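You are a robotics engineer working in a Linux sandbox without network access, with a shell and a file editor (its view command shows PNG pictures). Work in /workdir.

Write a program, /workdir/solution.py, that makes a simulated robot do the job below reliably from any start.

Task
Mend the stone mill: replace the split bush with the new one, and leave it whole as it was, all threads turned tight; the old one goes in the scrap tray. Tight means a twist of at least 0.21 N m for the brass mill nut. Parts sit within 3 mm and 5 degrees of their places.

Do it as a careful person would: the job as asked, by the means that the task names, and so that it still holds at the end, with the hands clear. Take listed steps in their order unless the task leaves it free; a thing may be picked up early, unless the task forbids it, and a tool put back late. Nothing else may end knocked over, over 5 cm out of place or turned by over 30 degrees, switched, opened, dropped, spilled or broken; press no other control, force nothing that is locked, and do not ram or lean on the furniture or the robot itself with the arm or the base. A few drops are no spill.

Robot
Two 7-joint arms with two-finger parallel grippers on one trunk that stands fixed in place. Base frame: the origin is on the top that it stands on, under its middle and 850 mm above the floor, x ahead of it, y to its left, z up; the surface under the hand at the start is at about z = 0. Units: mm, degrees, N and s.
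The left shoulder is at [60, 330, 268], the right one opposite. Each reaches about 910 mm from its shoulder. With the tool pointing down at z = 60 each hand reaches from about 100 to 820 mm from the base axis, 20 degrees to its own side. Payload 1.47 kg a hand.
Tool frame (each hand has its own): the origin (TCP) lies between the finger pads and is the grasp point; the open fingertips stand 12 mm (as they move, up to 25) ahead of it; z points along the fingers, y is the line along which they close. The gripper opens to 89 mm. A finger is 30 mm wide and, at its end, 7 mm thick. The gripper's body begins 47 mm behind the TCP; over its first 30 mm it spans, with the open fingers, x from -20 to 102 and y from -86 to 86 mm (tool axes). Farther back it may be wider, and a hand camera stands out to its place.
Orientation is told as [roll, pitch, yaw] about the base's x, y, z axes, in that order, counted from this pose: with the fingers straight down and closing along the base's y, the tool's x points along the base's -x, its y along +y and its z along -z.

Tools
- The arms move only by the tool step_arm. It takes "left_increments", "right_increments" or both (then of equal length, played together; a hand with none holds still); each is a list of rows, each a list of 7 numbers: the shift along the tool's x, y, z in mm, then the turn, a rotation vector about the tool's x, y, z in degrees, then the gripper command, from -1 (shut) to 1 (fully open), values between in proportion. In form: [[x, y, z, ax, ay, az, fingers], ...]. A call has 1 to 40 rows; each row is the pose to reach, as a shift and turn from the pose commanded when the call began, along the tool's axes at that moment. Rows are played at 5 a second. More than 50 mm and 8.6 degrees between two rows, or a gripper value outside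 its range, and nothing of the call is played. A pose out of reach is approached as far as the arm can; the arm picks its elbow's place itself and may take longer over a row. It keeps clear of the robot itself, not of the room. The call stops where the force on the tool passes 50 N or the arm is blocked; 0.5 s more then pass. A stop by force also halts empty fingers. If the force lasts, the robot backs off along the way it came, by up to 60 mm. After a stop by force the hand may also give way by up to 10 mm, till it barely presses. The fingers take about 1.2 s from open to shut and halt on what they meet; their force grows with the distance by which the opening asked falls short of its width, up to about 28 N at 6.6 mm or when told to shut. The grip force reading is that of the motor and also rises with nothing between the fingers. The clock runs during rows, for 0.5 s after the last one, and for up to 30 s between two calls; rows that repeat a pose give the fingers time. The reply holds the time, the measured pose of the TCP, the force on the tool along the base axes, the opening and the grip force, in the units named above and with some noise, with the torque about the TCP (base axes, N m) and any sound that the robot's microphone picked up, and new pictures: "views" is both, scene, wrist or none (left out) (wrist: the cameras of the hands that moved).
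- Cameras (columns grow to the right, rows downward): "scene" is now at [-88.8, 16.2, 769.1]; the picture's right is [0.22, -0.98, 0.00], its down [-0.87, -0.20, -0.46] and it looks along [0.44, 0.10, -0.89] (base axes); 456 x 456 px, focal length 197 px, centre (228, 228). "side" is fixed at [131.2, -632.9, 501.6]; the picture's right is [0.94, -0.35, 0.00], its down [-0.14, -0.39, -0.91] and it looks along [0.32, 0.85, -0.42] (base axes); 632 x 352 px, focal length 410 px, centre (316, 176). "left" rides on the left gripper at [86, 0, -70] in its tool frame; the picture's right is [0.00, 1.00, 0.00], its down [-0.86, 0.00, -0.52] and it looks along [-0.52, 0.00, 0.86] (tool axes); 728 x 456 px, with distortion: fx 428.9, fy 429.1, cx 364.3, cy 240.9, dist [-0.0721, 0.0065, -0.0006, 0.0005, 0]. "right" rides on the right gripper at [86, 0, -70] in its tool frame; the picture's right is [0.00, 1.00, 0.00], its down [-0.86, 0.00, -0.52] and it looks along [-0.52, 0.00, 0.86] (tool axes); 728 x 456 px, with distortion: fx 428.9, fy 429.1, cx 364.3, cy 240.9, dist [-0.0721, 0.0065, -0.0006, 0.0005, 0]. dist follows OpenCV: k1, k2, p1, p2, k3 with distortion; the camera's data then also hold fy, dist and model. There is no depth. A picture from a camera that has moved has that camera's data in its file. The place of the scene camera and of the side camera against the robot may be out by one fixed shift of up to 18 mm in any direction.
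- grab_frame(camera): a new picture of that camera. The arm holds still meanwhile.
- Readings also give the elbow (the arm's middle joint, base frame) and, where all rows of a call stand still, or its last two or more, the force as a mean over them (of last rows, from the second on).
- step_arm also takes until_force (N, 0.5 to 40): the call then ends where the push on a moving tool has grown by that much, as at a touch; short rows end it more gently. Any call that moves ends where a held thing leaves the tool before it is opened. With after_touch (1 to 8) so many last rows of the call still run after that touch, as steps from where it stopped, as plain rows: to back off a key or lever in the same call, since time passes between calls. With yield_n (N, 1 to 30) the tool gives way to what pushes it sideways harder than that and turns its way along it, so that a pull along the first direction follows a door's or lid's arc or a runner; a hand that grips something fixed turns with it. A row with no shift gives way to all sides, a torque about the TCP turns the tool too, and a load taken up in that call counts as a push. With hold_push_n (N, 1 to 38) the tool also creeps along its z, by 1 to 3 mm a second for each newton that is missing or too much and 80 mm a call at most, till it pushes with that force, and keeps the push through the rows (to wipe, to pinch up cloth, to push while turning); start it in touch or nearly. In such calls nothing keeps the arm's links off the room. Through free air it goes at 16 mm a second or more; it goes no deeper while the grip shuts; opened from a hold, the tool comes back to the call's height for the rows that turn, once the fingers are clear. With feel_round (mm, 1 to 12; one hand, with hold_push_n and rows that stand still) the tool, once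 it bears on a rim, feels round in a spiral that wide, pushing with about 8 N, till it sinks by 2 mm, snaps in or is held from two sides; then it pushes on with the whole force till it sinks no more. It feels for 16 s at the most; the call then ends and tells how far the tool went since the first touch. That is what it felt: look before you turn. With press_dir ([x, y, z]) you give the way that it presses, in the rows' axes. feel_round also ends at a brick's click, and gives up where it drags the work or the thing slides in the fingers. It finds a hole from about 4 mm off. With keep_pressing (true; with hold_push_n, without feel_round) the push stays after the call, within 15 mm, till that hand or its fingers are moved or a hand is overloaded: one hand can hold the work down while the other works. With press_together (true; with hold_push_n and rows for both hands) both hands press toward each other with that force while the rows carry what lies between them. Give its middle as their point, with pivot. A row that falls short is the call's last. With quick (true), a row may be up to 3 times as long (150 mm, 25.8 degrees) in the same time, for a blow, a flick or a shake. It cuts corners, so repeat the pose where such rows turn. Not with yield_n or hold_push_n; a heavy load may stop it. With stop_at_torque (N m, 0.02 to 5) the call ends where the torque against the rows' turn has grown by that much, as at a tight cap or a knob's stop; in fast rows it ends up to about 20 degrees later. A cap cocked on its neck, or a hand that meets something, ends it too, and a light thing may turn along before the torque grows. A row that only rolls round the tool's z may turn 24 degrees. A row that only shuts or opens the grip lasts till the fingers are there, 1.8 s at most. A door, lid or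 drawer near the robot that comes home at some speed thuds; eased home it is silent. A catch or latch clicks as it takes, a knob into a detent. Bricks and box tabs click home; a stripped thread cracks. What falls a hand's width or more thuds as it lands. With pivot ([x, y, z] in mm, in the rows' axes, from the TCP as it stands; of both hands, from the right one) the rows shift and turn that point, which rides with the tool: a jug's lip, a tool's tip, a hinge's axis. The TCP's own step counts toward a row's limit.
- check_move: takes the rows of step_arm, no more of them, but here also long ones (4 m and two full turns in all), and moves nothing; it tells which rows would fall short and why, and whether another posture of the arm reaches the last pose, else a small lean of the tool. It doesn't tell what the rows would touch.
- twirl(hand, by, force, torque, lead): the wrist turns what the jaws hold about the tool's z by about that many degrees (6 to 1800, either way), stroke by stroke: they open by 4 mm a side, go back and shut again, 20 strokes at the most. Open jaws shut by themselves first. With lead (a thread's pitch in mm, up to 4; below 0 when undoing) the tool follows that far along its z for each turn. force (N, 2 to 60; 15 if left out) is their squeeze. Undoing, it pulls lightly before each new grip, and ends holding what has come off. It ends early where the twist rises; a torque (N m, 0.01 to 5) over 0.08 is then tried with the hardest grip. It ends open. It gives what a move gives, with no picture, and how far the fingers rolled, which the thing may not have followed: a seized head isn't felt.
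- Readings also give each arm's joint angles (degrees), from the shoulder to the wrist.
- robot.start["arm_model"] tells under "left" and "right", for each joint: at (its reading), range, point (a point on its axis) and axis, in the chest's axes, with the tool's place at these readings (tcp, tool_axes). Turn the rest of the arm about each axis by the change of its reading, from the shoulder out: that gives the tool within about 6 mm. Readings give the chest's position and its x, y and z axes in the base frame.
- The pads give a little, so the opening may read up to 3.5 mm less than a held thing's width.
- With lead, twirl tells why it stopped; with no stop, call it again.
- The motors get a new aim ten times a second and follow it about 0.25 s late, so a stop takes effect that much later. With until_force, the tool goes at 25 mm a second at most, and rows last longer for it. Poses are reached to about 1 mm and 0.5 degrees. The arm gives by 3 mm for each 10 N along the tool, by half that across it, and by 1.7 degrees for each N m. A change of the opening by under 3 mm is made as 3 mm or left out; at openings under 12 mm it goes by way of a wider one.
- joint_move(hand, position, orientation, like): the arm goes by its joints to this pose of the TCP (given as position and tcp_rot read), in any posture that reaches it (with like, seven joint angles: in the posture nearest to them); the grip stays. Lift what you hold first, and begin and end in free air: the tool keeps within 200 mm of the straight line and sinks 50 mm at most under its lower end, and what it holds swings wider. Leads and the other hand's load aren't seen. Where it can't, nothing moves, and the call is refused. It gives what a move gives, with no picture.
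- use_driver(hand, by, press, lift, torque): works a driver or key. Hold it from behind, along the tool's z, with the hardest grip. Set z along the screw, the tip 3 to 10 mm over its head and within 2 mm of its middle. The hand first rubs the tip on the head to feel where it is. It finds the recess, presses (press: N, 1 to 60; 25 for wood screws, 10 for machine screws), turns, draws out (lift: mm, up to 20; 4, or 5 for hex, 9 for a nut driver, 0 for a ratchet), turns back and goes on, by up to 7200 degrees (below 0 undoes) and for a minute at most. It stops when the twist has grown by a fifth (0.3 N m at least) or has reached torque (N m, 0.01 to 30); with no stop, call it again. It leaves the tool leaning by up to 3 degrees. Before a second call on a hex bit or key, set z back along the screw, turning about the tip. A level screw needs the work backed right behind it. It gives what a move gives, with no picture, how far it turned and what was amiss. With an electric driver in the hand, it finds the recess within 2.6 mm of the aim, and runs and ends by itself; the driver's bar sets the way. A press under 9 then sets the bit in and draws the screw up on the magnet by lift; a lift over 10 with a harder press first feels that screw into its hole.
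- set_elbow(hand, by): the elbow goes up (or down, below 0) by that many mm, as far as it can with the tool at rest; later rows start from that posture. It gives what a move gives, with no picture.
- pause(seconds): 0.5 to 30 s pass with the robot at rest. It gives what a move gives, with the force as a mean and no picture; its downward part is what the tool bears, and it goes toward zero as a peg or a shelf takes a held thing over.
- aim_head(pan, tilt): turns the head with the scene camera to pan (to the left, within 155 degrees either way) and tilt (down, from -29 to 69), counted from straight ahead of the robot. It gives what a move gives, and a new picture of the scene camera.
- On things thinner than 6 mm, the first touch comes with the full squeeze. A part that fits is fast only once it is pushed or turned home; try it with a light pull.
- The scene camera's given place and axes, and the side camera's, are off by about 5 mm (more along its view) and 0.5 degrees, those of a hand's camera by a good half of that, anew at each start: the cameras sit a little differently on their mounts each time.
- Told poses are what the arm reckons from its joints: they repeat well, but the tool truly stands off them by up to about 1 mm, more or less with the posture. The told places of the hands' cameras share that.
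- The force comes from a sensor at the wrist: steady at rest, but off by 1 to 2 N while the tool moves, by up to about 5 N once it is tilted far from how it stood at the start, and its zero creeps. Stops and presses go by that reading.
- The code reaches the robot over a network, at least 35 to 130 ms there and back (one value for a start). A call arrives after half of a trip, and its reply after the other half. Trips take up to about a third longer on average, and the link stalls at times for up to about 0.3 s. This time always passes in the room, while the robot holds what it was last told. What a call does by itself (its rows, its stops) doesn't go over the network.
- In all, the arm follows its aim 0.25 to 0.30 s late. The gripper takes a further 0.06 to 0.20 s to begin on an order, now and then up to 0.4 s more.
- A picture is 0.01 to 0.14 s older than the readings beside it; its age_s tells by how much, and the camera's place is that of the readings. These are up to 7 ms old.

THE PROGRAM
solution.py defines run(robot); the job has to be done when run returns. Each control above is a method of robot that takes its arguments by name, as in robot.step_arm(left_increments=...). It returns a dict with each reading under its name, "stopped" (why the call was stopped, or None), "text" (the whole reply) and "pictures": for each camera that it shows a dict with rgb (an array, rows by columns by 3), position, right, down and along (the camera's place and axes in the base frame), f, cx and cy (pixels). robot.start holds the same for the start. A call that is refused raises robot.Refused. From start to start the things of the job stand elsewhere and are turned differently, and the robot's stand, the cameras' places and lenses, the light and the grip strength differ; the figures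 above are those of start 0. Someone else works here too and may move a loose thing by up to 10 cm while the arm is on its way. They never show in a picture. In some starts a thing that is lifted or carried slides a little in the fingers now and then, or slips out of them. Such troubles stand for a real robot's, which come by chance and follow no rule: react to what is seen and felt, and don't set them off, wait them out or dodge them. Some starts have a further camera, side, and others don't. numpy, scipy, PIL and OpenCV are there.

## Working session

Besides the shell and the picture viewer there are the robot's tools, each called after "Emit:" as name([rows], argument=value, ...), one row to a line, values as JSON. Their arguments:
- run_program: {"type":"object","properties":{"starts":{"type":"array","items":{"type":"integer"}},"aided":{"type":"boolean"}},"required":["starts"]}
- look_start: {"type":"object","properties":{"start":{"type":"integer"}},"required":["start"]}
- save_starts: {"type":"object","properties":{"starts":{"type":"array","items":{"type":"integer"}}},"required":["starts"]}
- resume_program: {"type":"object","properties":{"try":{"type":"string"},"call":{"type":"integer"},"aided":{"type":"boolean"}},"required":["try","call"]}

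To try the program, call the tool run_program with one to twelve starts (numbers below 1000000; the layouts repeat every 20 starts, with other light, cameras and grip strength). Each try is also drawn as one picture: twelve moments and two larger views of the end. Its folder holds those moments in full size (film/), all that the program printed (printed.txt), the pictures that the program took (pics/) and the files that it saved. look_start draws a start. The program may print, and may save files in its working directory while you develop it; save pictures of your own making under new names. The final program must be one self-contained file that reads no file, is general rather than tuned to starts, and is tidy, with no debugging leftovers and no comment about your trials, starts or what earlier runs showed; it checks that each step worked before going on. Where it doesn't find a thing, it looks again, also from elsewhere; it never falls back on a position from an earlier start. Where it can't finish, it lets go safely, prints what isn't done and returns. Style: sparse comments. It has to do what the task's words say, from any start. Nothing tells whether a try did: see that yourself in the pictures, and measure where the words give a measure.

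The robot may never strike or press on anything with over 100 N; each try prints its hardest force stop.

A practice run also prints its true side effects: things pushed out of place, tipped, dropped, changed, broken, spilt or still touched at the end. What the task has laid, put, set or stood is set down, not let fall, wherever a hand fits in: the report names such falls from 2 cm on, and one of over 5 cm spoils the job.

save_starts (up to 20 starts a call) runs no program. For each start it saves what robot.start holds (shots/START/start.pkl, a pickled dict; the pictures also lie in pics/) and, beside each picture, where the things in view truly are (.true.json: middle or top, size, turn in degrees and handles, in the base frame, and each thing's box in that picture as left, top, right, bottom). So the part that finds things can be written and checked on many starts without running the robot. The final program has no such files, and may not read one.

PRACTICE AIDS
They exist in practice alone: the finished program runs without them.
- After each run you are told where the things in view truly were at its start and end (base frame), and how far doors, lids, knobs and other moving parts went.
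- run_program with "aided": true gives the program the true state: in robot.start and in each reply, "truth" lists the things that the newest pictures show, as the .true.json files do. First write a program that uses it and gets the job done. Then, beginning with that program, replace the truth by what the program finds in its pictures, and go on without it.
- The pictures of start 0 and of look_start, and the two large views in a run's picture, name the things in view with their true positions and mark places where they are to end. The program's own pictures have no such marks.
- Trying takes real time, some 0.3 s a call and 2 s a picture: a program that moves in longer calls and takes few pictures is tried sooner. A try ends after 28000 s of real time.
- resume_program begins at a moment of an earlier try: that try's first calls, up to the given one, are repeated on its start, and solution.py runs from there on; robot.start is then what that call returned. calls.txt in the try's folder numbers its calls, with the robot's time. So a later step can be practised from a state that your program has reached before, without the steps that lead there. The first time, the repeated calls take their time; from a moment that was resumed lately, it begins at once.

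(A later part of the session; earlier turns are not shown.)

```bash
cd /workdir && wc -l src/*.py && cat src/a_vision.py
```

```text
  311 src/a_vision.py
  204 src/b_find.py
  162 src/c_arm.py
  100 src/d_bench.py
  391 src/e_hands.py
  282 src/f_job.py
 1450 total
"""Mend the stone mill: take off nut and top stone, swap the bush, put it together again."""
from contextlib import suppress
from copy import copy
from functools import cache, cached_property
from itertools import combinations, product

import cv2
import numpy as np
from scipy.optimize import least_squares
from scipy.spatial.transform import Rotation

UP, ACROSS = np.array([0.0, 0.0, 1.0]), np.array([0.0, 1.0, 0.0])
SHOULDER = {'left': np.array([60.0, 330.0]), 'right': np.array([60.0, -330.0])}

# Heights above the table and sizes of the parts, in mm.
BOARD, TRAY_FLOOR, TRAY_RIM, BED_RIM, BED_TOP = 8.0, 12.0, 33.0, 55.6, 60.0
NUT_SEAT, THREAD_START, SPINDLE_TOP, HIGH = 116.0, 124.2, 128.0, 430.0
PITCH, HANDLE, RIM_RADIUS = 1.25, 75.5, 92.7


def unit(v):
    return np.asarray(v, float) / max(np.linalg.norm(v), 1e-9)


def wrap(angle):
    return (angle + 180) % 360 - 180


def spun(vector):
    return Rotation.from_rotvec(vector, degrees=True).as_matrix()


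def turn(axis, degrees):
    return spun(unit(axis) * degrees)


def heading(v):
    return np.degrees(np.arctan2(v[1], v[0]))


def rotvec(R):
    return Rotation.from_matrix(R).as_rotvec(degrees=True)


def apart(a, b):
    """The level distance between two poses."""
    return np.linalg.norm(a.p[:2] - b.p[:2])


def swing(a, b):
    """The least rotation that takes direction a to direction b."""
    axis = np.cross(a, b)
    angle = np.degrees(np.arctan2(np.linalg.norm(axis), np.dot(a, b)))
    return turn(axis if np.linalg.norm(axis) > 1e-9 else np.cross(a, [0.6, 0.8, 0.1]), angle)


class Pose:
    def __init__(self, p, R=None):
        self.p = np.array(p, float)
        self.R = np.eye(3) if R is None else np.array(R, float)

    def __call__(self, points):
        return np.asarray(points, float) @ self.R.T + self.p

    def __mul__(self, other):
        return Pose(self(other.p), self.R @ other.R)

    def inverse(self):
        return Pose(-self.R.T @ self.p, self.R.T)

    def shifted(self, by):
        return Pose(self.p + by, self.R)

    def at_height(self, z):
        return Pose([*self.p[:2], z], self.R)

    def turned(self, R, about):
        return Pose(about + R @ (self.p - about), R @ self.R)

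    @property
    def axis(self):
        return self.R[:, 2]

    @property
    def tilt(self):
        return np.degrees(np.arccos(np.clip(self.R[2, 2], -1, 1)))


def lathe(profile, x=0.0, n=24):
    a = np.linspace(0, 2 * np.pi, n, endpoint=False)
    return np.vstack([np.c_[x + r * np.cos(a), r * np.sin(a), np.full(n, z)] for r, z in profile])


def box(xs, ys, zs):
    return np.array([[x, y, z] for x in xs for y in ys for z in zs], float)


# Each shape is a list of convex pieces, with its origin in the middle of the part's foot.
BUSH = [lathe([(16.8, 0), (16.8, 2.8)]), lathe([(10.9, 2.8), (10.9, 53.2), (9.2, 56)])]
SHAPE = {
    'nut': [lathe([(15, 4), (15.5, 4.7), (15.5, 15), (12.4, 17.2), (8, 19.3), (2, 20.7)]),
            lathe([(8.5, 0), (8.5, 4)])],
    'new bush': BUSH,
    'old bush': BUSH,
    'crank': [box((50, 86), (-11, 11), (14, 26)), lathe([(8.5, 26), (8.5, 65), (6.5, 67)], HANDLE)],
    'bore': [lathe([(12, 52)], n=36)],
    'stone': [lathe([(50, 0), (50, 34)], n=48), lathe([(24, 34), (24, 52)])],
    'tray': [np.vstack([box((-50, 50), (-52, 52), (25,)), box((-42, 42), (-60, 60), (25,)),
                        box((-47, 47), (-57, 57), (0, 25))])],
}
# Arcs that the hand's camera sees on a held part: place along the part's x, radius, height, side.
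BUSH_ARCS = [(0, 16.8, 0, 1), (0, 9.2, 56, -1), (0, 4.7, 56, 1), (0, 4.7, 56, -1)]
ARCS = {'nut': [(0, 15, 4, 1), (0, 15.5, 15, -1)], 'new bush': BUSH_ARCS, 'old bush': BUSH_ARCS,
        'stone': [(0, 12, 53, 1), (0, 12, 53, -1), (0, 24, 53, -1), (HANDLE, 8.5, 66, -1)]}
MIDDLE = {'nut': 10, 'new bush': 28, 'old bush': 28, 'stone': 40, 'tray': 20}


def tip_reach(gap):
    """How far the fingertips stand ahead of the TCP at this opening."""
    return np.sqrt(55 ** 2 - (gap / 2 - 9) ** 2) - 30


def finger_pieces(gap):
    tip, y = tip_reach(gap), gap / 2
    return [box(xs, (side * y, side * (y + thick)), zs) for side in (-1, 1) for xs, thick, zs in (
        ((-15, 15), 8, (tip, -40)), ((-16, 16), 16, (tip - 18, -40)), ((-18, 20), 40, (tip - 42, -50)))]


def balanced(rgb):
    """The picture with the colour cast of its grey things taken out at each level of brightness."""
    img = cv2.GaussianBlur(rgb.astype(np.float32), (0, 0), 0.8)
    sample = img[::3, ::3].reshape(-1, 3)
    spread = (sample.max(1) - sample.min(1)) / (sample.max(1) + 40)
    bluish = sample[:, 2] > 1.12 * sample[:, 0] + 6
    grey = sample[(spread < 0.36) & ~bluish]
    levels, casts = [0.0], [np.zeros(2)]
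    for low, high in ((6, 20), (20, 45), (45, 80), (80, 130), (130, 190), (190, 240)):
        some = grey[(grey[:, 1] >= low) & (grey[:, 1] < high)]
        if len(some) > 150:
            levels.append(np.median(some[:, 1]))
            casts.append(np.median(some[:, [0, 2]] - some[:, [1]], axis=0))
    for channel, cast in zip((0, 2), np.array(casts).T):
        img[..., channel] -= np.interp(img[..., 1], levels, cast)
    return np.clip(img, 0, 255)


class View:
    """A picture with its camera, corrected by fix (shift and turn in the camera's axes)."""

    def __init__(self, picture, fix=np.zeros(6), tool=None, gap=None):
        self.told = Pose(picture['position'], np.array([picture[k] for k in ('right', 'down', 'along')]).T)
        self.correct(fix)
        self.f = picture['f']
        self.K = np.array([[self.f, 0, picture['cx']], [0, picture.get('fy', self.f), picture['cy']], [0, 0, 1]])
        self.dist = np.array(picture.get('dist', np.zeros(5)), float)
        self.img = balanced(np.asarray(picture['rgb']))
        self.hue = cv2.cvtColor(self.img / 255, cv2.COLOR_RGB2HSV)[..., 0]
        self.value = self.img.max(2)
        self.sat = (self.value - self.img.min(2)) / (self.value + 25)
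        self.tool = tool
        self.hidden, self.known = np.zeros(self.value.shape, bool), {}
        if tool is not None:
            self.hide(finger_pieces(gap), tool, 2 if np.any(fix) else 10)

    def correct(self, fix):
        self.camera = self.told * Pose(fix[:3], spun(fix[3:]))

    def flat(self, points):
        q = (np.atleast_2d(points) - self.camera.p) @ self.camera.R
        return q[:, :2] / np.maximum(q[:, 2:], 5.0)

    def pixels(self, points):
        q = np.clip(self.flat(points), -1.6, 1.6)
        return cv2.projectPoints(np.c_[q, np.ones(len(q))], np.zeros(3), np.zeros(3), self.K, self.dist)[0][:, 0]

    def undistort(self, pixels):
        return cv2.undistortPoints(np.array(pixels, float).reshape(-1, 1, 2), self.K, self.dist)[:, 0]

    def rays(self, pixels):
        flat = self.undistort(pixels)
        return np.c_[flat, np.ones(len(flat))] @ self.camera.R.T

    def on_plane(self, pixels, z):
        rays = self.rays(pixels)
        return self.camera.p + rays * (z - self.camera.p[2]) / np.minimum(rays[:, 2:], -0.05)

    def sample(self, image, points):
        """The image's values at these points, 0 beyond its frame."""
        at = self.pixels(points.reshape(-1, 3)).astype(np.float32).reshape(*points.shape[:2], 2)
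        return cv2.remap(image.astype(np.float32), at, None, cv2.INTER_LINEAR)

    def draw(self, pieces, pose):
        mask = np.zeros(self.value.shape, np.uint8)
        for piece in pieces:
            hull = cv2.convexHull(np.round(self.pixels(pose(piece)) * 8).astype(np.int32))
            cv2.fillConvexPoly(mask, hull, 1, shift=3)
        return mask > 0

    def hide(self, pieces, pose, margin):
        self.hidden, self.known = self.hidden | grown(self.draw(pieces, pose), margin), {}

    def screened(self, height, point):
        """A copy with all hidden that, going by the height function, stands between the camera and the point."""
        rows, columns = self.hidden.shape
        pixels = box(range(0, columns, 3), range(0, rows, 3), [0])[:, :2].astype(int)
        rays, sight = self.rays(pixels), point - self.camera.p
        rays /= np.linalg.norm(rays, axis=1, keepdims=True)
        near = np.linalg.norm(np.cross(rays, sight), axis=1) < 55
        points = self.camera.p + rays[near, None] * (np.linalg.norm(sight) - np.arange(5, 125, 3))[:, None]
        tops = height(points.reshape(-1, 3)).reshape(points.shape[:2])
        blocked = (tops > np.maximum(points[..., 2], point[2] - 5)).any(1)
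        view, mask = copy(self), np.zeros_like(self.hidden)
        mask[tuple(pixels[near][blocked].T[::-1])] = True
        view.hidden, view.known = self.hidden | grown(mask, 2), {}
        return view

    def tinted(self, low, high, sat):
        return ((self.hue - low) % 360 <= high - low) & (self.sat > sat)

    @property
    def blue(self):
        return self.tinted(190, 245, 0.13)

    def masks(self, name):
        """Masks in one of which the named thing stands out."""
        if name == 'nut':
            return [self.tinted(28, 85, 0.42), self.tinted(38, 85, 0.35), self.tinted(30, 150, 0.24)]
        if name == 'new bush':
            return [self.tinted(22, 60, sat) for sat in (0.42, 0.28)]
        if name == 'crank':
            return [self.tinted(5, 31, sat) for sat in (0.2, 0.35)]
        if name == 'tray':
            return [self.tinted(-20, 12, 0.25)]
        return [(self.value < level) & ~self.tinted(190, 245, 0.2) for level in (16, 26, 40, 58, 80)]

    def blobs(self, name, least=30):
        if name not in self.known:
            self.known[name] = list(self.outlines(name))
        return [blob for blob in self.known[name] if blob.area >= least]

    def outlines(self, name):
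        for mask in self.masks(name):
            mask = cv2.morphologyEx((mask & ~self.hidden).astype(np.uint8), cv2.MORPH_CLOSE, np.ones((3, 3)))
            if self.tool is not None:
                mask = cv2.morphologyEx(mask, cv2.MORPH_OPEN, np.ones((3, 3)))
            for contour in cv2.findContours(mask, cv2.RETR_EXTERNAL, cv2.CHAIN_APPROX_NONE)[0]:
                if cv2.contourArea(contour) >= 6:
                    if name in ('nut', 'bore'):   # glints and light patches notch these
                        yield Blob(self, cv2.convexHull(contour))
                    if name != 'bore':
                        yield Blob(self, contour)

    def distance(self, pieces, pose, edge):
        """Signed distance in pixels of the edge points from the silhouette of the pieces."""
        each = []
        for piece in pieces:
            corners = self.flat(pose(piece))
            hull = corners[cv2.convexHull(corners.astype(np.float32), returnPoints=False)[:, 0]]
            side = np.roll(hull, -1, 0) - hull
            normal = np.c_[side[:, 1], -side[:, 0]] / np.maximum(np.hypot(*side.T), 1e-12)[:, None]
            each.append((edge @ normal.T - (normal * hull).sum(1)).max(1))
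        return np.min(each, 0) * self.f + 0.8

    def rim_centre(self, guess, reach):
        """The mill's axis from the inner edge of the bed's rim, dark within and light without; or None."""
        half = int(RIM_RADIUS + reach + 4)
        x, y = np.meshgrid(*[np.arange(-half, half + 1.0)] * 2)
        plane = np.dstack([guess[0] + x, guess[1] + y, np.full(x.shape, BED_RIM)])
        grey = cv2.GaussianBlur(np.log(self.sample(self.img.mean(2), plane) + 10), (0, 0), 0.8)
        seen = ~grown(self.sample(~self.hidden, plane) < 0.99, 3)
        r = np.hypot(x, y) + 1e-9
        ring = np.exp(-(r - RIM_RADIUS) ** 2 / 0.8)
        core = (slice(reach, -reach),) * 2
        score = sum(cv2.filter2D(np.clip(slope, -0.3, 0.3) * seen, -1, (ring * d / r / ring.sum())[core])
                    for slope, d in zip(np.gradient(grey), (y, x)))
        score = score[half - reach:half + reach + 1, half - reach:half + reach + 1]
        i, j = np.unravel_index(score.argmax(), score.shape)
        if score[i, j] < 0.05 or not (0 < i < 2 * reach and 0 < j < 2 * reach):
            return None
        peak = [(c - a) / (4 * b - 2 * a - 2 * c) for a, b, c in (score[i, j - 1:j + 2], score[i - 1:i + 2, j])]
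        return guess[:2] + [j - reach, i - reach] + peak


def grown(mask, by):
    kernel = cv2.getStructuringElement(cv2.MORPH_ELLIPSE, (2 * by + 1, 2 * by + 1))
    return cv2.dilate(mask.astype(np.uint8), kernel) > 0


class Blob:
    def __init__(self, view, outline):
        self.view, self.outline = view, outline
        moments = cv2.moments(outline)
        self.area = moments['m00']
        self.centre = np.array([moments['m10'], moments['m01']]) / self.area

    @property
    def mask(self):
        return cv2.drawContours(np.zeros(self.view.value.shape, np.uint8), [self.outline], 0, 1, -1)

    @cached_property
    def edge(self):
        """Points of the outline that border neither on the picture's frame nor on what is hidden."""
        pixels = cv2.findContours(self.mask, cv2.RETR_EXTERNAL, cv2.CHAIN_APPROX_NONE)[0][0][:, 0]
        bad = grown(self.view.hidden, 3)
        bad[:3] = bad[-3:] = bad[:, :3] = bad[:, -3:] = True
        pixels = pixels[~bad[pixels[:, 1], pixels[:, 0]]]
        return self.view.undistort(pixels[::len(pixels) // 150 + 1]) if len(pixels) else np.zeros((0, 2))

    def overlap(self, model):
        own, model = (self.mask > 0) & ~self.view.hidden, model & ~self.view.hidden
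        return (own & model).sum() / max((own | model).sum(), 1)
```

```bash
cd /workdir && cat src/b_find.py src/c_arm.py
```

```text
def robust(misses, spread):
    """Least squares that shrugs off stray edge points; spread is how far each unknown may lie from 0."""
    x = np.zeros(len(spread))
    for soft, loss in ((4.0, 'soft_l1'), (1.0, 'cauchy')):
        x = least_squares(lambda x: np.r_[misses(x), np.tile(x / spread, 6)], x, loss=loss, f_scale=soft,
                          x_scale=np.minimum(spread, 5), xtol=1e-3, ftol=1e-3, max_nfev=25).x
    return x, float(np.mean(np.minimum(np.abs(misses(x)), 4)))


def fit(sightings, name, pose, spread):
    """Shift and turn the pose, along and about those axes that have a spread, to match the sighted edges."""
    spread = np.array(spread, float)
    middle = pose([0, 0, MIDDLE[name]])

    def moved(x):
        change = np.zeros(6)
        change[spread > 0] = x[:-1]
        return pose.turned(spun(change[3:]), middle).shifted(change[:3])

    def misses(x):
        trial = moved(x)
        return np.concatenate([view.distance(SHAPE[key], trial, edge) for view, key, edge in sightings]) - x[-1]

    x, miss = robust(misses, np.r_[spread[spread > 0], 0.4])
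    return moved(x), miss


def feature(name):
    return 'crank' if name == 'stone' else name


def core(name):
    """The middle of the feature by which the part is told."""
    return np.vstack(SHAPE[feature(name)]).mean(0) if name == 'stone' else MIDDLE[name] * UP


def silhouette(view, key, pose):
    mask = view.draw(SHAPE[key], pose)
    if key == 'crank':
        mask &= ~view.draw(SHAPE['stone'], pose) | view.draw(SHAPE[key][1:], pose)
    return mask


def sighting(blob, key, pose):
    edge = blob.edge
    if key == 'crank' and len(edge):
        edge = edge[blob.view.distance(SHAPE['stone'], pose, edge) > 6]
    return blob.view, key, edge


def matching(view, key, pose, least):
    """Sightings of the blobs that cover about what the shape would at this pose, the best first."""
    model = silhouette(view, key, pose)
    size = (model & ~view.hidden).sum()
    rated = [(b.overlap(model), b) for b in view.blobs(key) if least * size < b.area < size / least]
    found = [sighting(b, key, pose) for overlap, b in sorted(rated, key=lambda r: -r[0]) if overlap > least]
    return [s for s in found if len(s[2]) > 15]


def refine(views, name, pose, spread):
    """The pose fitted to what the views show near it, and the mean miss in pixels."""
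    chosen, result = [], (pose, np.inf)
    for key, view in product(('crank', 'bore') if name == 'stone' else (name,), views):
        options = [(fit(chosen + [s], name, pose, spread), s) for s in matching(view, key, result[0], 0.3)[:3]]
        options = [o for o in options if matching(view, key, o[0][0], 0.6)]
        if options:
            result, best = min(options, key=lambda o: o[0][1])
            chosen.append(best)
    if name == 'stone' and spread[0] and all(key != 'bore' for _, key, _ in chosen):
        return result[0], np.inf
    return result


def spot_in(view, name, pose, reach):
    """The part as it stood at pose, but maybe shifted up to reach and turned about the vertical; or None."""
    key, inner = feature(name), core(name)
    spread = [30, 30, 0, 0, 0, 40 if name in ('stone', 'tray') or name != 'nut' and pose.tilt > 20 else 0]
    found, miss = refine([view], name, pose, spread)
    if miss < 1.5:
        return found
    guesses = []
    for blob, angle in product(view.blobs(key), range(0, 360, 30) if spread[5] else [0]):
        guess = pose.turned(turn(UP, angle), pose.p)
        guess = guess.shifted(view.on_plane(blob.centre, guess(inner)[2])[0] - guess(inner))
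        if apart(guess, pose) < reach:
            guesses.append((blob.overlap(silhouette(view, key, guess)), guess))
    guesses = [guess for overlap, guess in sorted(guesses, key=lambda g: -g[0])[:4] if overlap > 0.35]
    found, miss = min([(found, miss)] + [refine([view], name, g, spread) for g in guesses], key=lambda r: r[1])
    return found if miss < 1.5 else None


def meeting_point(first, second):
    """Where the rays through two blobs come closest, and how close."""
    a, b = (unit(blob.view.rays(blob.centre)[0]) for blob in (first, second))
    p, q = first.view.camera.p, second.view.camera.p
    s, t = np.linalg.lstsq(np.c_[a, -b], q - p, rcond=None)[0]
    return (p + s * a + q + t * b) / 2, np.linalg.norm(p + s * a - q - t * b)


def glimpses(views, name):
    """Points at which two views see something of the part's colour and about its size."""
    points = []
    for first, second in combinations(views, 2):
        for pair in product(first.blobs(feature(name), 150), second.blobs(feature(name), 150)):
            point, gap = meeting_point(*pair)
            sizes = [b.area * (np.linalg.norm(point - b.view.camera.p) / b.view.f) ** 2 for b in pair]
            if gap < 12 and 200 < min(sizes) and max(sizes) < 2500:
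                if all(np.linalg.norm(point - known) > 10 for known in points):
                    points.append(point)
    return points


def agreement(views, key, pose):
    """How well the shape at this pose covers the best blob of each view, from 0 to 1."""
    models = [silhouette(view, key, pose) & ~view.hidden for view in views]
    overlaps = [max((b.overlap(m) for b in v.blobs(key, m.sum() / 5)), default=0) for v, m in zip(views, models)]
    return np.average(overlaps, weights=[m.sum() + 1 for m in models])


def hole_shows(views, nut):
    """Above 0 if the views that face the nut's underside show its dark hole, below 0 if they show none."""
    votes = []
    for view in views:
        if unit(nut.p - view.camera.p) @ nut.axis > 0.5:
            hole, ring = (view.sample(view.value * ~view.hidden, nut(lathe([(r, 0)]))[None]) for r in (1.5, 7))
            if hole.min() > 0:
                votes.append(1 if hole.mean() < 0.7 * np.median(ring) else -1)
    return np.sign(sum(votes))


def pose_about(views, name, point):
    """The part's pose about that point in whatever way it lies, and a rating of it up to about 1."""
    key, inner = feature(name), core(name)
    if name == 'stone':
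        attitudes = [turn(UP, a) @ R for a in range(0, 360, 30)
                     for R in (np.eye(3), *(turn([np.cos(b), np.sin(b), 0], 25) for b in np.arange(4) * np.pi / 2))]
    else:
        attitudes = [turn(UP, a) @ turn(ACROSS, b) for a in range(0, 360, 30) for b in (45, 90, 135)]
        attitudes += [np.eye(3), turn(ACROSS, 180)]
    guesses = sorted((Pose(point - R @ inner, R) for R in attitudes), key=lambda g: -agreement(views, key, g))[:5]
    if name == 'nut':
        guesses += [g.turned(turn(g.R[:, 0], 180), point) for g in guesses] + [Pose(point - inner)]
    best, spread = (None, 0.0), [30, 30, 30, 60, 60, 60]
    for pose in guesses:
        for least in (0.2, 0.4):
            sightings = [s for view in views for s in matching(view, key, pose, least)[:1]]
            pose, miss = fit(sightings, name, pose, spread) if len(sightings) > 1 else (pose, np.inf)
        if name == 'stone' and miss < 3:
            pose, miss = refine(views, name, pose, spread)
        rating = agreement(views, key, pose) - miss / 10
        if name == 'nut':
            rating += 0.05 * hole_shows(views, pose) + 0.02 * (pose.tilt < 10)
        best = max(best, (pose, rating), key=lambda b: b[1])
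    return best


def slid_hold(view, name, hold):
    """The part's pose in the hand if its edges show that it has slid or pitched in the fingers; else None."""
    pivot = hold.p + hold.axis * (hold.axis @ (14 * UP - hold.p))
    slide, pitch = (a.ravel() for a in np.meshgrid(np.arange(-4, 26, 0.5), np.arange(-60, 61)))
    turns = spun(np.outer(pitch, ACROSS))
    angles = np.radians(np.linspace(-50, 50, 9))
    arc = np.outer(np.cos(angles), np.cross(hold.axis, ACROSS)) + np.outer(np.sin(angles), ACROSS)
    image = np.log(view.img + 12)
    score = -0.002 * (np.abs(slide) + np.abs(pitch))
    for x, radius, z, side in ARCS[name]:
        centres = hold([x, 0, z]) - pivot - slide[:, None, None] * hold.axis
        inner, outer = (view.sample(image, view.tool(pivot + (centres + side * r * arc) @ turns.transpose(0, 2, 1)))
                        for r in (radius - 0.6, radius + 0.6))
        score += np.sqrt(np.linalg.norm(np.clip(inner - outer, -0.4, 0.4).mean(1), axis=1)) / len(ARCS[name])
    best = score.argmax()
    if score[best] < score[(np.abs(slide) < 3.6) & (np.abs(pitch) < 6.5)].max() + 0.045:
        return None
    return hold.shifted(-slide[best] * hold.axis).turned(turn(ACROSS, pitch[best] * (abs(pitch[best]) > 5)), pivot)


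def calibrate(sightings, nut):
    """A hand camera's fix and the nut's pose from sightings of the seated nut, and the mean miss."""
    def misses(x):
        for view, _, _ in sightings:
            view.correct(x[:6])
        pose = nut.shifted([x[6], x[7], 0])
        return np.concatenate([view.distance(SHAPE['nut'], pose, edge) for view, _, edge in sightings]) - x[8]

    x, miss = robust(misses, np.array([2, 2, 3.3, 0.3, 0.3, 0.3, 30, 30, 0.5]))
    return x[:6], nut.shifted([x[6], x[7], 0]), miss


def find_mill(view):
    """The mill's pose in a wide view (a brass speck amid grey on blue), x along the board to the left; or None."""
    def blueness(points):
        return view.sample(view.blue, points[None]).mean()

    best = (0.25, None)
    for blob in view.blobs('nut', 6):
        mill = Pose(view.on_plane(blob.centre, NUT_SEAT + 12)[0]).at_height(BOARD)
        around, within = (blueness(mill(lathe([(r, 0) for r in radii]))) for radii in ((140, 160, 180), (30, 60)))
        best = max(best, (around - 2 * within, mill), key=lambda b: b[0])
    if best[1] is None:
        return None
    board = box(np.arange(-305, 306, 10), np.arange(-115, 116, 5), (0,))
    return max((Pose(best[1].p, turn(UP, a)) for a in range(180)), key=lambda pose: blueness(pose(board)))


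class Mishap(Exception):
    """A step went wrong in a way that another attempt may mend."""


class OutOfReach(Mishap):
    """The other hand may do better."""


def hand_axes(camera_heading, lean=0.0):
    """Fingers down, the camera on the side of that heading, the hand's back leaning toward the camera."""
    return turn(UP, camera_heading) @ turn(ACROSS, lean) @ np.diag([1.0, -1.0, -1.0])


def lean_of(hold):
    """How far the hand leans when the part that it holds is upright."""
    return heading([-hold.axis[2], -hold.axis[0]])


def between(start, goal, step, twist=None):
    """Poses on the straight way to the goal; twist is the roll about the tool's z if not the shortest."""
    lean = rotvec(swing(start.axis, goal.axis))
    if twist is None:
        twist = roll_between(start, goal)
    n = int(max(np.linalg.norm(goal.p - start.p) / step, np.hypot(np.linalg.norm(lean), twist) / 7.5)) + 1
    return [Pose(start.p + k * (goal.p - start.p), spun(k * lean) @ start.R @ turn(UP, k * twist))
            for k in np.arange(1, n + 1) / n]


def roll_between(start, goal):
    return heading((start.R.T @ swing(goal.axis, start.axis) @ goal.R)[:, 0])


class Arm:
    def __init__(self, robot, hand):
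        self.robot, self.hand = robot, hand
        self.side = 1 if hand == 'left' else -1
        self.fix = np.zeros(6)
        self.fingers = 1.0
        self.held = self.hold = None
        self.read(robot.start)

    def read(self, reply):
        def reading(key):
            return np.array(reply[f'{self.hand}_{key}'], float)

        R = Rotation.from_euler('xyz', reading('tcp_rot'), degrees=True).as_matrix() @ np.diag([-1, 1, -1])
        self.tool = Pose(reading('position'), R)
        self.force, self.gap = reading('contact_force'), float(reading('finger_gap'))
        self.twist = -reading('torque') @ self.tool.axis
        self.swivel, self.wrist = reading('joint angles')[[2, 6]] * -self.side
        self.stopped = reply.get('stopped')

    @property
    def load(self):
        """The pose of the held part."""
        return self.tool * self.hold

    @property
    def dropped(self):
        return self.held and (self.gap < 12 or 'left the tool' in str(self.stopped))

    def facing(self, pose):
        """The heading from the shoulder to the wrist."""
        return heading(pose([0, 0, -270])[:2] - SHOULDER[self.hand])

    def wrist_at(self, pose):
        """About what the wrist's roll would be at this pose, 0 in the middle of its range."""
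        return roll_between(Pose(pose.p, hand_axes(self.facing(pose))), pose)

    def way(self, goal, step, start=None):
        """The straight way to the goal that keeps the wrist within its range."""
        start, wrist = (start, self.wrist_at(start)) if start else (self.tool, self.wrist)
        twist = roll_between(start, goal)
        wanted = self.wrist_at(goal) - wrist - wrap(self.facing(goal) - self.facing(start))
        return between(start, goal, step, twist + 360 * round((wanted - twist) / 360))

    def rows(self, poses):
        steps = [self.tool.inverse() * pose for pose in poses]
        return [[*step.p, *rotvec(step.R), self.fingers] for step in steps]

    def increments(self, rows):
        return {f'{self.hand}_increments': np.array(rows, float).tolist()}

    def step(self, rows, **options):
        """Play the rows; True if they ran to their end."""
        self.read(self.robot.step_arm(**self.increments(rows), **options))
        if self.dropped:
            raise Mishap(f'the {self.held} slipped out of the fingers')
        return not self.stopped

    def follow(self, poses, step=40, **options):
        path = [p for a, b in zip([self.tool] + poses, poses) for p in between(a, b, step)]
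        path.append(path[-1])
        while path:
            turns = np.cumsum([np.linalg.norm(rotvec(a.R.T @ b.R)) for a, b in zip([self.tool] + path, path)])
            count = min(40, int((turns < 170).sum()))
            if not self.step(self.rows(path[:count]), **options):
                return False
            path = path[count:]
        return True

    def reaches(self, *legs):
        """Whether the arm can go through these lists of poses, one after the other."""
        path = []
        for leg in legs:
            path += self.way(leg[0], 150, path[-1] if path else None)[::-6][::-1] + leg[1:]
        try:
            return 'every row is in reach' in self.robot.check_move(**self.increments(self.rows(path)))['text']
        except self.robot.Refused:
            return False

    def perch(self, toward):
        """Go high up toward that place, with the elbow upright and the wrist in the middle of its range."""
        out = toward[:2] - SHOULDER[self.hand]
        goal = Pose([*SHOULDER[self.hand] + unit(out) * np.clip(np.linalg.norm(out), 220, 400), HIGH],
                    hand_axes(heading(out)))
        if self.tool.p[2] < HIGH - 20:
            self.follow([self.tool.at_height(HIGH)])
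        try:
            self.read(self.robot.joint_move(hand=self.hand, position=goal.p.tolist(),
                                            orientation=[0, 0, float(wrap(heading(out) + 180))],
                                            like=[float(-self.side * heading(out)), -20, 0, 105, 0, 95, 0]))
        except self.robot.Refused:
            self.follow(self.way(goal, 45), 48)

    def settle(self, goal):
        """Close in on the goal; of a small error half is the arm's scatter, so only half is made up."""
        for _ in range(3):
            error = self.tool.inverse() * goal
            shift, angle = error.p, rotvec(error.R)
            if np.linalg.norm(shift * [1, 1, 0.5]) < 0.55 and np.linalg.norm(angle) < 0.7:
                return
            shift, angle = shift - np.clip(shift, -1, 1) / 2, angle - np.clip(angle, -0.6, 0.6) / 2
            self.follow([self.tool * Pose(shift, spun(angle))], 10)
        if np.linalg.norm(goal.p - self.tool.p) > 3:
            raise Mishap(f'the {self.hand} hand did not get to its place')

    def open(self, gap):
        self.held = None
        self.fingers = min(gap / 44.4 - 1, 1.0)
        if abs(self.gap - gap) > 2:
            self.step([[0] * 6 + [self.fingers]])

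    def shut(self):
        self.fingers = -1.0
        self.step([[0] * 6 + [-1]])

    def roll(self, by, lead=0.0, rate=22.0, **options):
        """Roll about the tool's z (above 0 does up), following a thread of that lead; gives how far it got."""
        before, n = self.tool, int(np.ceil(abs(by) / rate))
        self.step([[0, 0, a * lead / 360, 0, 0, a, self.fingers] for a in np.linspace(0, by, n + 1)[1:]], **options)
        return by + wrap(roll_between(before, self.tool) - by + np.sign(by) * 150) - np.sign(by) * 150

    def feel_for_hole(self, force):
        self.step([[0] * 6 + [self.fingers]] * 5, hold_push_n=force, feel_round=4,
                  press_dir=(-self.tool.R[2]).tolist())

    def look(self):
        picture = self.robot.grab_frame(camera=self.hand)['pictures'][self.hand]
        return View(picture, self.fix, self.tool, self.gap)
```

```bash
cd /workdir && cat src/d_bench.py src/f_job.py
```

```text
# What stands in the way, as upright tubes: place along the part's x, inner and outer radius, top.
BUSH_TUBES = [(0, 0, 17, 3), (0, 0, 11, 20), (0, 0, 11, 38), (0, 0, 11, 56)]
TUBES = {
    'bed': [(0, 0, 104, 30), (0, 91, 104, 48), (0, 0, 51, 52), (0, 0, 4, 120), (-118, 0, 24, 48)],
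    'stone': [(0, 0, 50, 34), (0, 0, 24, 52), (58, 0, 13, 26), (HANDLE, 0, 14, 26), (HANDLE, 0, 9, 67)],
    'nut': [(0, 0, 15.5, 2), (0, 0, 15.5, 19)],
    'new bush': BUSH_TUBES,
    'old bush': BUSH_TUBES,
}


@cache
def hand_points(gap):
    """Points on the underside of the hand, in the tool frame."""
    tip, across = tip_reach(gap), np.linspace(-15, 15, 5)
    fingers = [box(across, (-gap / 2 - y, gap / 2 + y), (tip - z,))
               for y, z in ((0, 0), (4, 0), (8, 0), (8, 6), (15, 11), (15, 25), (28, 40))]
    body = box(np.linspace(-20, 102, 12), np.linspace(-86, 86, 16), (-47,))
    body = body[(body[:, 0] < 40) | (np.abs(body[:, 1]) < 55)]
    back = box((-45, 0, 45, 110), (-70, -35, 0, 35, 70), (-85, -130, -200, -260, -320))
    return np.vstack([*fingers, body, back])


@cache
def part_points(name):
    if name != 'stone':
        return np.vstack(SHAPE[name])
    return np.vstack([*SHAPE['stone'], *SHAPE['crank'], lathe([(r, 0) for r in (4, 16, 28, 40)])])


class Bench:
    """Where the things on the table are believed to be."""

    def __init__(self, mill):
        self.board = mill
        self.at = {'bed': mill, 'stone': mill.at_height(BED_TOP), 'nut': mill.at_height(NUT_SEAT),
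                   'old bush': mill.at_height(BED_TOP)}

    def height(self, points, margin=0.0, without=()):
        """The top of whatever lies within the margin of each point, seen from above."""
        along, across, _ = self.board.inverse()(points).T
        top = np.where((np.abs(along) < 310 + margin) & (np.abs(across) < 115 + margin), BOARD, 0.0)
        top = np.maximum(top, np.clip(1.4 * (margin - across - 126), 0, 270))   # the leaflet on its stand
        top = np.maximum(top, 110.0 * (np.abs(along) > 420 - margin))           # other people's things
        for name, pose in self.at.items():
            if name in without:
                continue
            if name == 'tray':
                x, y, _ = np.abs(pose.inverse()(points)).T
                out = np.maximum(x - 50, y - 60)
                top = np.maximum(top, np.where(out < -6 - margin, TRAY_FLOOR, TRAY_RIM) * (out < margin))
                continue
            for x, inner, outer, z in TUBES[name]:
                centre = pose([x, 0, z])
                r = np.hypot(*(points[:, :2] - centre[:2]).T)
                level = centre[2] + outer * np.sin(np.radians(pose.tilt))
                top = np.maximum(top, level * ((r >= inner - margin) & (r <= outer + margin)))
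        return top

    def clearance(self, points, margin, without=()):
        return float(np.min(points[:, 2] - self.height(points, margin, without)))

    def support(self, name, pose):
        """The height of what the part would stand on there."""
        return float(self.height(pose(lathe([(0, 0), (8, 0)])), 0, (name,)).max())

    def on_spindle(self, pose):
        return apart(pose, self.at['bed']) < 6 and pose.tilt < 15 and pose.p[2] < SPINDLE_TOP + 3

    def within(self, point):
        """Whether the point lies where a part could have got to."""
        along, across, _ = self.board.inverse()(point)
        return -10 < point[2] < 160 and across > -150 and abs(along) < 480

    def in_tray(self, pose):
        x, y, z = np.abs(self.at['tray'].inverse()(pose([0, 0, 28])))
        return x < 45 and y < 55 and z < 38

    def free_places(self, name, pose, shoulder):
        """A few places on the board for the part, turned as it is now: roomy, near and handy ones first."""
        axes = turn(UP, heading(pose.R[:, 0]))
        points = part_points(name)[::2] @ axes.T
        spare = 15 * (pose.tilt > 20 and name != 'stone')
        radius = TUBES[name][0][2] + spare
        loose = [other.p for key, other in self.at.items() if key not in (name, 'bed', 'tray') and other.p[2] < 30]
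        rated = []
        grid = box(np.arange(radius - 300, 301 - radius, 10), np.arange(radius - 108, 109 - radius, 8), [0])
        for p in self.board(grid):
            room = next((m for m in (26, 18, 10) if self.height(points + p, m + spare, [name]).max() <= BOARD), 0)
            if room:
                crowding = sum(max(0, 110 - np.hypot(*(points + p - other)[:, :2].T).min()) for other in loose)
                strain = max(0, abs(np.linalg.norm(p[:2] - shoulder) - 430) - 160)
                rated.append((np.linalg.norm(p[:2] - pose.p[:2]) - 4 * room + crowding + 2 * strain, Pose(p, axes)))
        places = []
        for _, place in sorted(rated, key=lambda r: r[0]):
            if all(apart(place, other) > 60 for other in places):
                places.append(place)
        return places[:6]


STROKE, THREAD = 270.0, 2320.0   # degrees: one sweep of the wrist, and the nut's whole way
TIGHT = 0.27                     # N m


class Job(Handling):
    def __init__(self, robot):
        super().__init__(robot)
        self.stone_axes = None
        self.threaded = True
        self.undone = 0.0
        self.unloaded = self.untwisted = 0.0

    def steps(self):
        right, left = self.right, self.left
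        return [('find the mill', right, self.find_board),
                ('set up the left camera', left, self.set_up_camera),
                ('find the new bush', left, lambda arm: self.locate(arm, 'new bush')),
                ('set up the right camera', right, self.set_up_camera),
                ('find the scrap tray', right, lambda arm: self.locate(arm, 'tray')),
                ('take off the nut', right, self.take_off_nut),
                ('take off the top stone', right, lambda arm: self.clear_away(arm, 'stone')),
                ('put the split bush in the scrap tray', right, self.scrap_old_bush),
                ('fit the new bush', left, lambda arm: self.slide_on(arm, 'new bush')),
                ('put the top stone back', right, lambda arm: self.slide_on(arm, 'stone')),
                ('screw the nut on tight', right, self.fit_nut)]

    def find_board(self, _):
        self.rest(self.left)
        self.rest(self.right)
        for pan, tilt in ((0, 62), (35, 55), (-35, 55), (0, 40)):
            mill = find_mill(View(self.robot.aim_head(pan=pan, tilt=tilt)['pictures']['scene']))
            if mill:
                self.bench = Bench(mill)
                return
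        raise Mishap('the mill is not in sight')

    def set_up_camera(self, arm):
        """Look at the seated nut from several sides to learn its place and how the hand's camera sits."""
        bench = self.bench
        arm.open(70)
        arm.fix, sightings = np.zeros(6), []
        for wrist, height, aside in ((0, 290, 0), (-90, 215, 60), (-90, 175, 0), (0, 170, 0), (90, 175, 0),
                                     (90, 215, -60)):
            nut = bench.at['nut']
            R = hand_axes(arm.facing(nut.shifted(400 * UP)) - wrist)
            pose = Pose(nut.at_height(height).p + aside * R[:, 1], R)
            if arm.reaches([pose]):
                self.travel(arm, pose)
                view = arm.look()
                nut = spot_in(view, 'nut', nut, 150)
                if nut:
                    sightings += matching(view, 'nut', nut, 0.6)[:1]
                    bench.at['nut'] = nut
        if len(sightings) < 4:
            self.rest(arm)
            raise Mishap('the nut is not in sight')
        arm.fix, nut, miss = calibrate(sightings, bench.at['nut'])
        if miss > 1.2:
            raise Mishap('the views of the nut disagree')
        if apart(nut, bench.board) < 35:
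            bench.board = Pose(nut.at_height(BOARD).p, bench.board.R)
        for name in ('bed', 'stone', 'old bush', 'nut'):
            bench.at[name] = Pose([*nut.p[:2], bench.at[name].p[2]], bench.board.R)
        views = [view for view, _, _ in sightings[:4]]
        bench.at['stone'] = refine(views, 'stone', bench.at['stone'], [0, 0, 0, 0, 0, 30])[0]
        self.stone_axes = bench.at['stone'].R

    def seat(self, name):
        return Pose(self.bench.at['bed'].p, self.stone_axes).at_height(NUT_SEAT if name == 'nut' else BED_TOP)

    def seated(self, arm, name):
        error = self.seat(name).inverse() * self.locate(arm, name)
        return np.linalg.norm(error.p) < 3 and (name != 'stone' or abs(heading(error.R[:, 0])) < 4)

    def threaded_nut(self):
        """The nut's pose as the turns so far give it."""
        return self.seat('nut').shifted(UP * np.clip(self.undone, 0, THREAD) * PITCH / 360)

    def nut_grip(self, arm):
        _, _, height, depth = GRIP['nut']
        return Pose(self.threaded_nut()((height + depth) * UP), hand_axes(heading(arm.tool.R[:, 0])))

    def regrip_nut(self, arm, wrist):
        self.bench.at['nut'] = self.threaded_nut()
        arm.open(GRIP['nut'][1])
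        if abs(wrist - arm.wrist) > 3:
            arm.roll(wrist - arm.wrist)
        arm.settle(self.nut_grip(arm))
        self.untwisted = arm.twist
        self.shut_on(arm, 'nut')

    def nut_holds(self, arm):
        """Pull lightly: True if the thread holds the nut, and then the hand is back where it was."""
        start = arm.tool
        for rise in (2.5, 2.0):
            arm.step(arm.rows([arm.tool.shifted(rise * UP)] * 3))
            if arm.force[2] < self.unloaded - 3.2:
                arm.step(arm.rows([arm.tool.shifted(-rise * UP)]))
                return True
        return arm.tool.p[2] < start.p[2] + 2

    def unscrew(self, arm):
        """Undo the nut stroke by stroke until it comes away in the hand."""
        self.approach(arm, 'nut')
        arm.roll(STROKE / 2 - arm.wrist)
        self.unloaded = arm.force[2]
        self.grip(arm, 'nut', self.nut_grip(arm))
        self.undone -= arm.roll(-20, rate=2)
        for _ in range(16):
            self.undone -= arm.roll(-STROKE / 2 - arm.wrist, PITCH)
            hold = arm.tool.inverse() * Pose(arm.tool.at_height(self.threaded_nut().p[2]).p)
            if not self.nut_holds(arm):
                self.threaded = False
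                arm.held, arm.hold = 'nut', hold
                return self.lift(arm)
            self.regrip_nut(arm, STROKE / 2)
        raise Mishap('the nut does not come off')

    def clear_away(self, arm, name):
        for _ in range(5):
            pose = self.locate(arm, name)
            if pose.tilt < 5 and abs(pose.p[2] - BOARD) < 3:
                return
            self.pick(arm, name)
            self.put_aside(arm)
        raise Mishap(f'the {name} does not stand on the board')

    def take_off_nut(self, arm):
        """Stand the nut on the board; if it has fallen where the stone is in the way, that comes off first."""
        try:
            if self.bench.on_spindle(self.locate(arm, 'nut')):
                self.unscrew(arm)
                self.put_aside(arm)
            self.clear_away(arm, 'nut')
        except OutOfReach:
            if arm.held or self.threaded or not self.bench.on_spindle(self.bench.at['stone']):
                raise
            self.clear_away(arm, 'stone')
            self.clear_away(arm, 'nut')

    def scrap_old_bush(self, arm):
        bench = self.bench
        self.locate(arm, 'tray')
        for _ in range(5):
            if not arm.held and bench.in_tray(self.locate(arm, 'old bush')):
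                return
            place = bench.at['tray'].at_height(TRAY_FLOOR)
            if not arm.held:
                self.pick(arm, 'old bush', place)
            tool, view = self.carry(arm, [place], 45)
            if not self.see(view, 'tray'):
                raise Mishap('the tray is not where it was')
            if apart(bench.at['tray'], place) < 12:
                self.set_down(arm, tool)
        raise Mishap('the split bush is not in the tray')

    def over_spindle(self, arm, name):
        """Fetch the part and hold it above the spindle."""
        self.pick(arm, name, self.seat(name))
        lean = lean_of(arm.hold)
        for _ in range(3):
            seat = self.seat(name)
            self.follow_mill(self.carry(arm, [seat], SPINDLE_TOP + MARGIN - seat.p[2])[1])
            if abs(lean_of(arm.hold) - lean) > (12 if name == 'stone' else 4):
                raise Mishap(f'the {name} has turned in the fingers')
            if apart(self.seat(name), seat) < 5:
                return
        raise Mishap('the mill does not keep its place')

    def line_up(self, arm):
        axes = self.stone_axes if arm.held == 'stone' else upright(arm.load).R
        for above in (10, 4):
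            arm.settle(Pose(self.bench.at['bed'].p, axes).at_height(SPINDLE_TOP + above) * arm.hold.inverse())

    def slide_on(self, arm, name):
        if self.seated(arm, name):
            return
        self.over_spindle(arm, name)
        self.line_up(arm)
        for push, feel in ((1.5, False), (4, True), (4, True), (4, False)):
            arm.follow([arm.tool.shifted(UP * (BED_TOP - 10 - arm.load.p[2]))], 3, until_force=TOUCH[name] + push)
            if arm.load.p[2] < BED_TOP + 6:
                self.release(arm, Pose(self.seat(name).p, upright(arm.load).R))
                if self.seated(arm, name):
                    return
                break
            if feel:
                arm.feel_for_hole(8)
            if apart(arm.load, self.seat(name)) > 6:
                break
        raise Mishap(f'the {name} does not go onto the spindle')

    def start_nut(self, arm):
        self.over_spindle(arm, 'nut')
        self.unloaded = arm.force[2]
        for _ in range(3):
            arm.roll(-STROKE / 2 - arm.wrist)
            self.line_up(arm)
            arm.follow([arm.tool.shifted(-16 * UP)], 1.5, until_force=TOUCH['nut'])
            if arm.load.p[2] > THREAD_START + 2:
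                arm.feel_for_hole(6)
            turned = arm.roll(STROKE / 2 - arm.wrist, PITCH, rate=12, hold_push_n=4, stop_at_torque=0.15)
            if self.nut_holds(arm):
                self.threaded, self.undone, arm.held = True, THREAD - turned, None
                return
            self.lift(arm)
        raise Mishap('the nut does not take the thread')

    def run_nut_down(self, arm):
        """One stroke: brisk, or slow once little thread is left; True if the nut seems to bear."""
        self.regrip_nut(arm, -STROKE / 2)
        for by, rate in [(STROKE, 22)] if self.undone > 1.6 * STROKE else [(STROKE / 2, 4)] * 2:
            self.undone -= arm.roll(by, PITCH, rate, stop_at_torque=0.08)
            if arm.stopped or arm.twist - self.untwisted > 0.08:
                return True
        return False

    def tighten(self, arm):
        """Turn in small steps up to the twist wanted, on which the fingers may slip; False if the nut is still free."""
        peak = 0.0
        for _ in range(4):
            self.regrip_nut(arm, min(arm.wrist, 60))
            twists = [0.0]
            for _ in range(20):
                arm.roll(np.clip(15 * (TIGHT + 0.05 - twists[-1]), 1, 2.5))
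                twists.append(arm.twist - self.untwisted)
                peak = max(peak, np.mean(twists[-2:]))
                if peak >= TIGHT:
                    return True
                if len(twists) > 5 and peak < 0.06:
                    return False
            if peak >= TIGHT - 0.03:
                return True
        raise Mishap('the nut does not get tight')

    def fit_nut(self, arm):
        if self.threaded:
            self.approach(arm, 'nut')
        else:
            self.take_off_nut(arm)
            self.slide_on(arm, 'stone')
            self.start_nut(arm)
        if not any(self.run_nut_down(arm) and self.tighten(arm) for _ in range(18)):
            raise Mishap('the nut does not come down')
        arm.open(GRIP['nut'][1])
        arm.follow([backed(arm.tool)], 15)
        view = arm.look()
        self.follow_mill(view)
        nut, miss = refine([view], 'nut', self.seat('nut'), [0, 0, 8, 0, 0, 0])
        if miss < 2.5 and nut.p[2] > NUT_SEAT + 2.5:
            self.bench.at['nut'], self.undone = nut, (nut.p[2] - NUT_SEAT) * 360 / PITCH
            self.take_off_nut(arm)
            raise Mishap('the nut jammed above its seat')

    def attempt(self, arm, action):
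        for _ in range(8):
            try:
                if self.bench:
                    self.take_over(arm)
                action(arm)
                return True
            except Exception as mishap:
                print('Trying again:', mishap)
                self.recover(arm)
                if isinstance(mishap, OutOfReach):
                    arm = self.other(arm)
        return False


def run(robot):
    job = Job(robot)
    steps = job.steps()
    while steps and job.attempt(*steps[0][1:]):
        steps.pop(0)
    job.rest(job.right)
    job.rest(job.left)
    if steps:
        print('Not done:', '; '.join(text for text, _, _ in steps))
    else:
        print('The mill is mended.')
```

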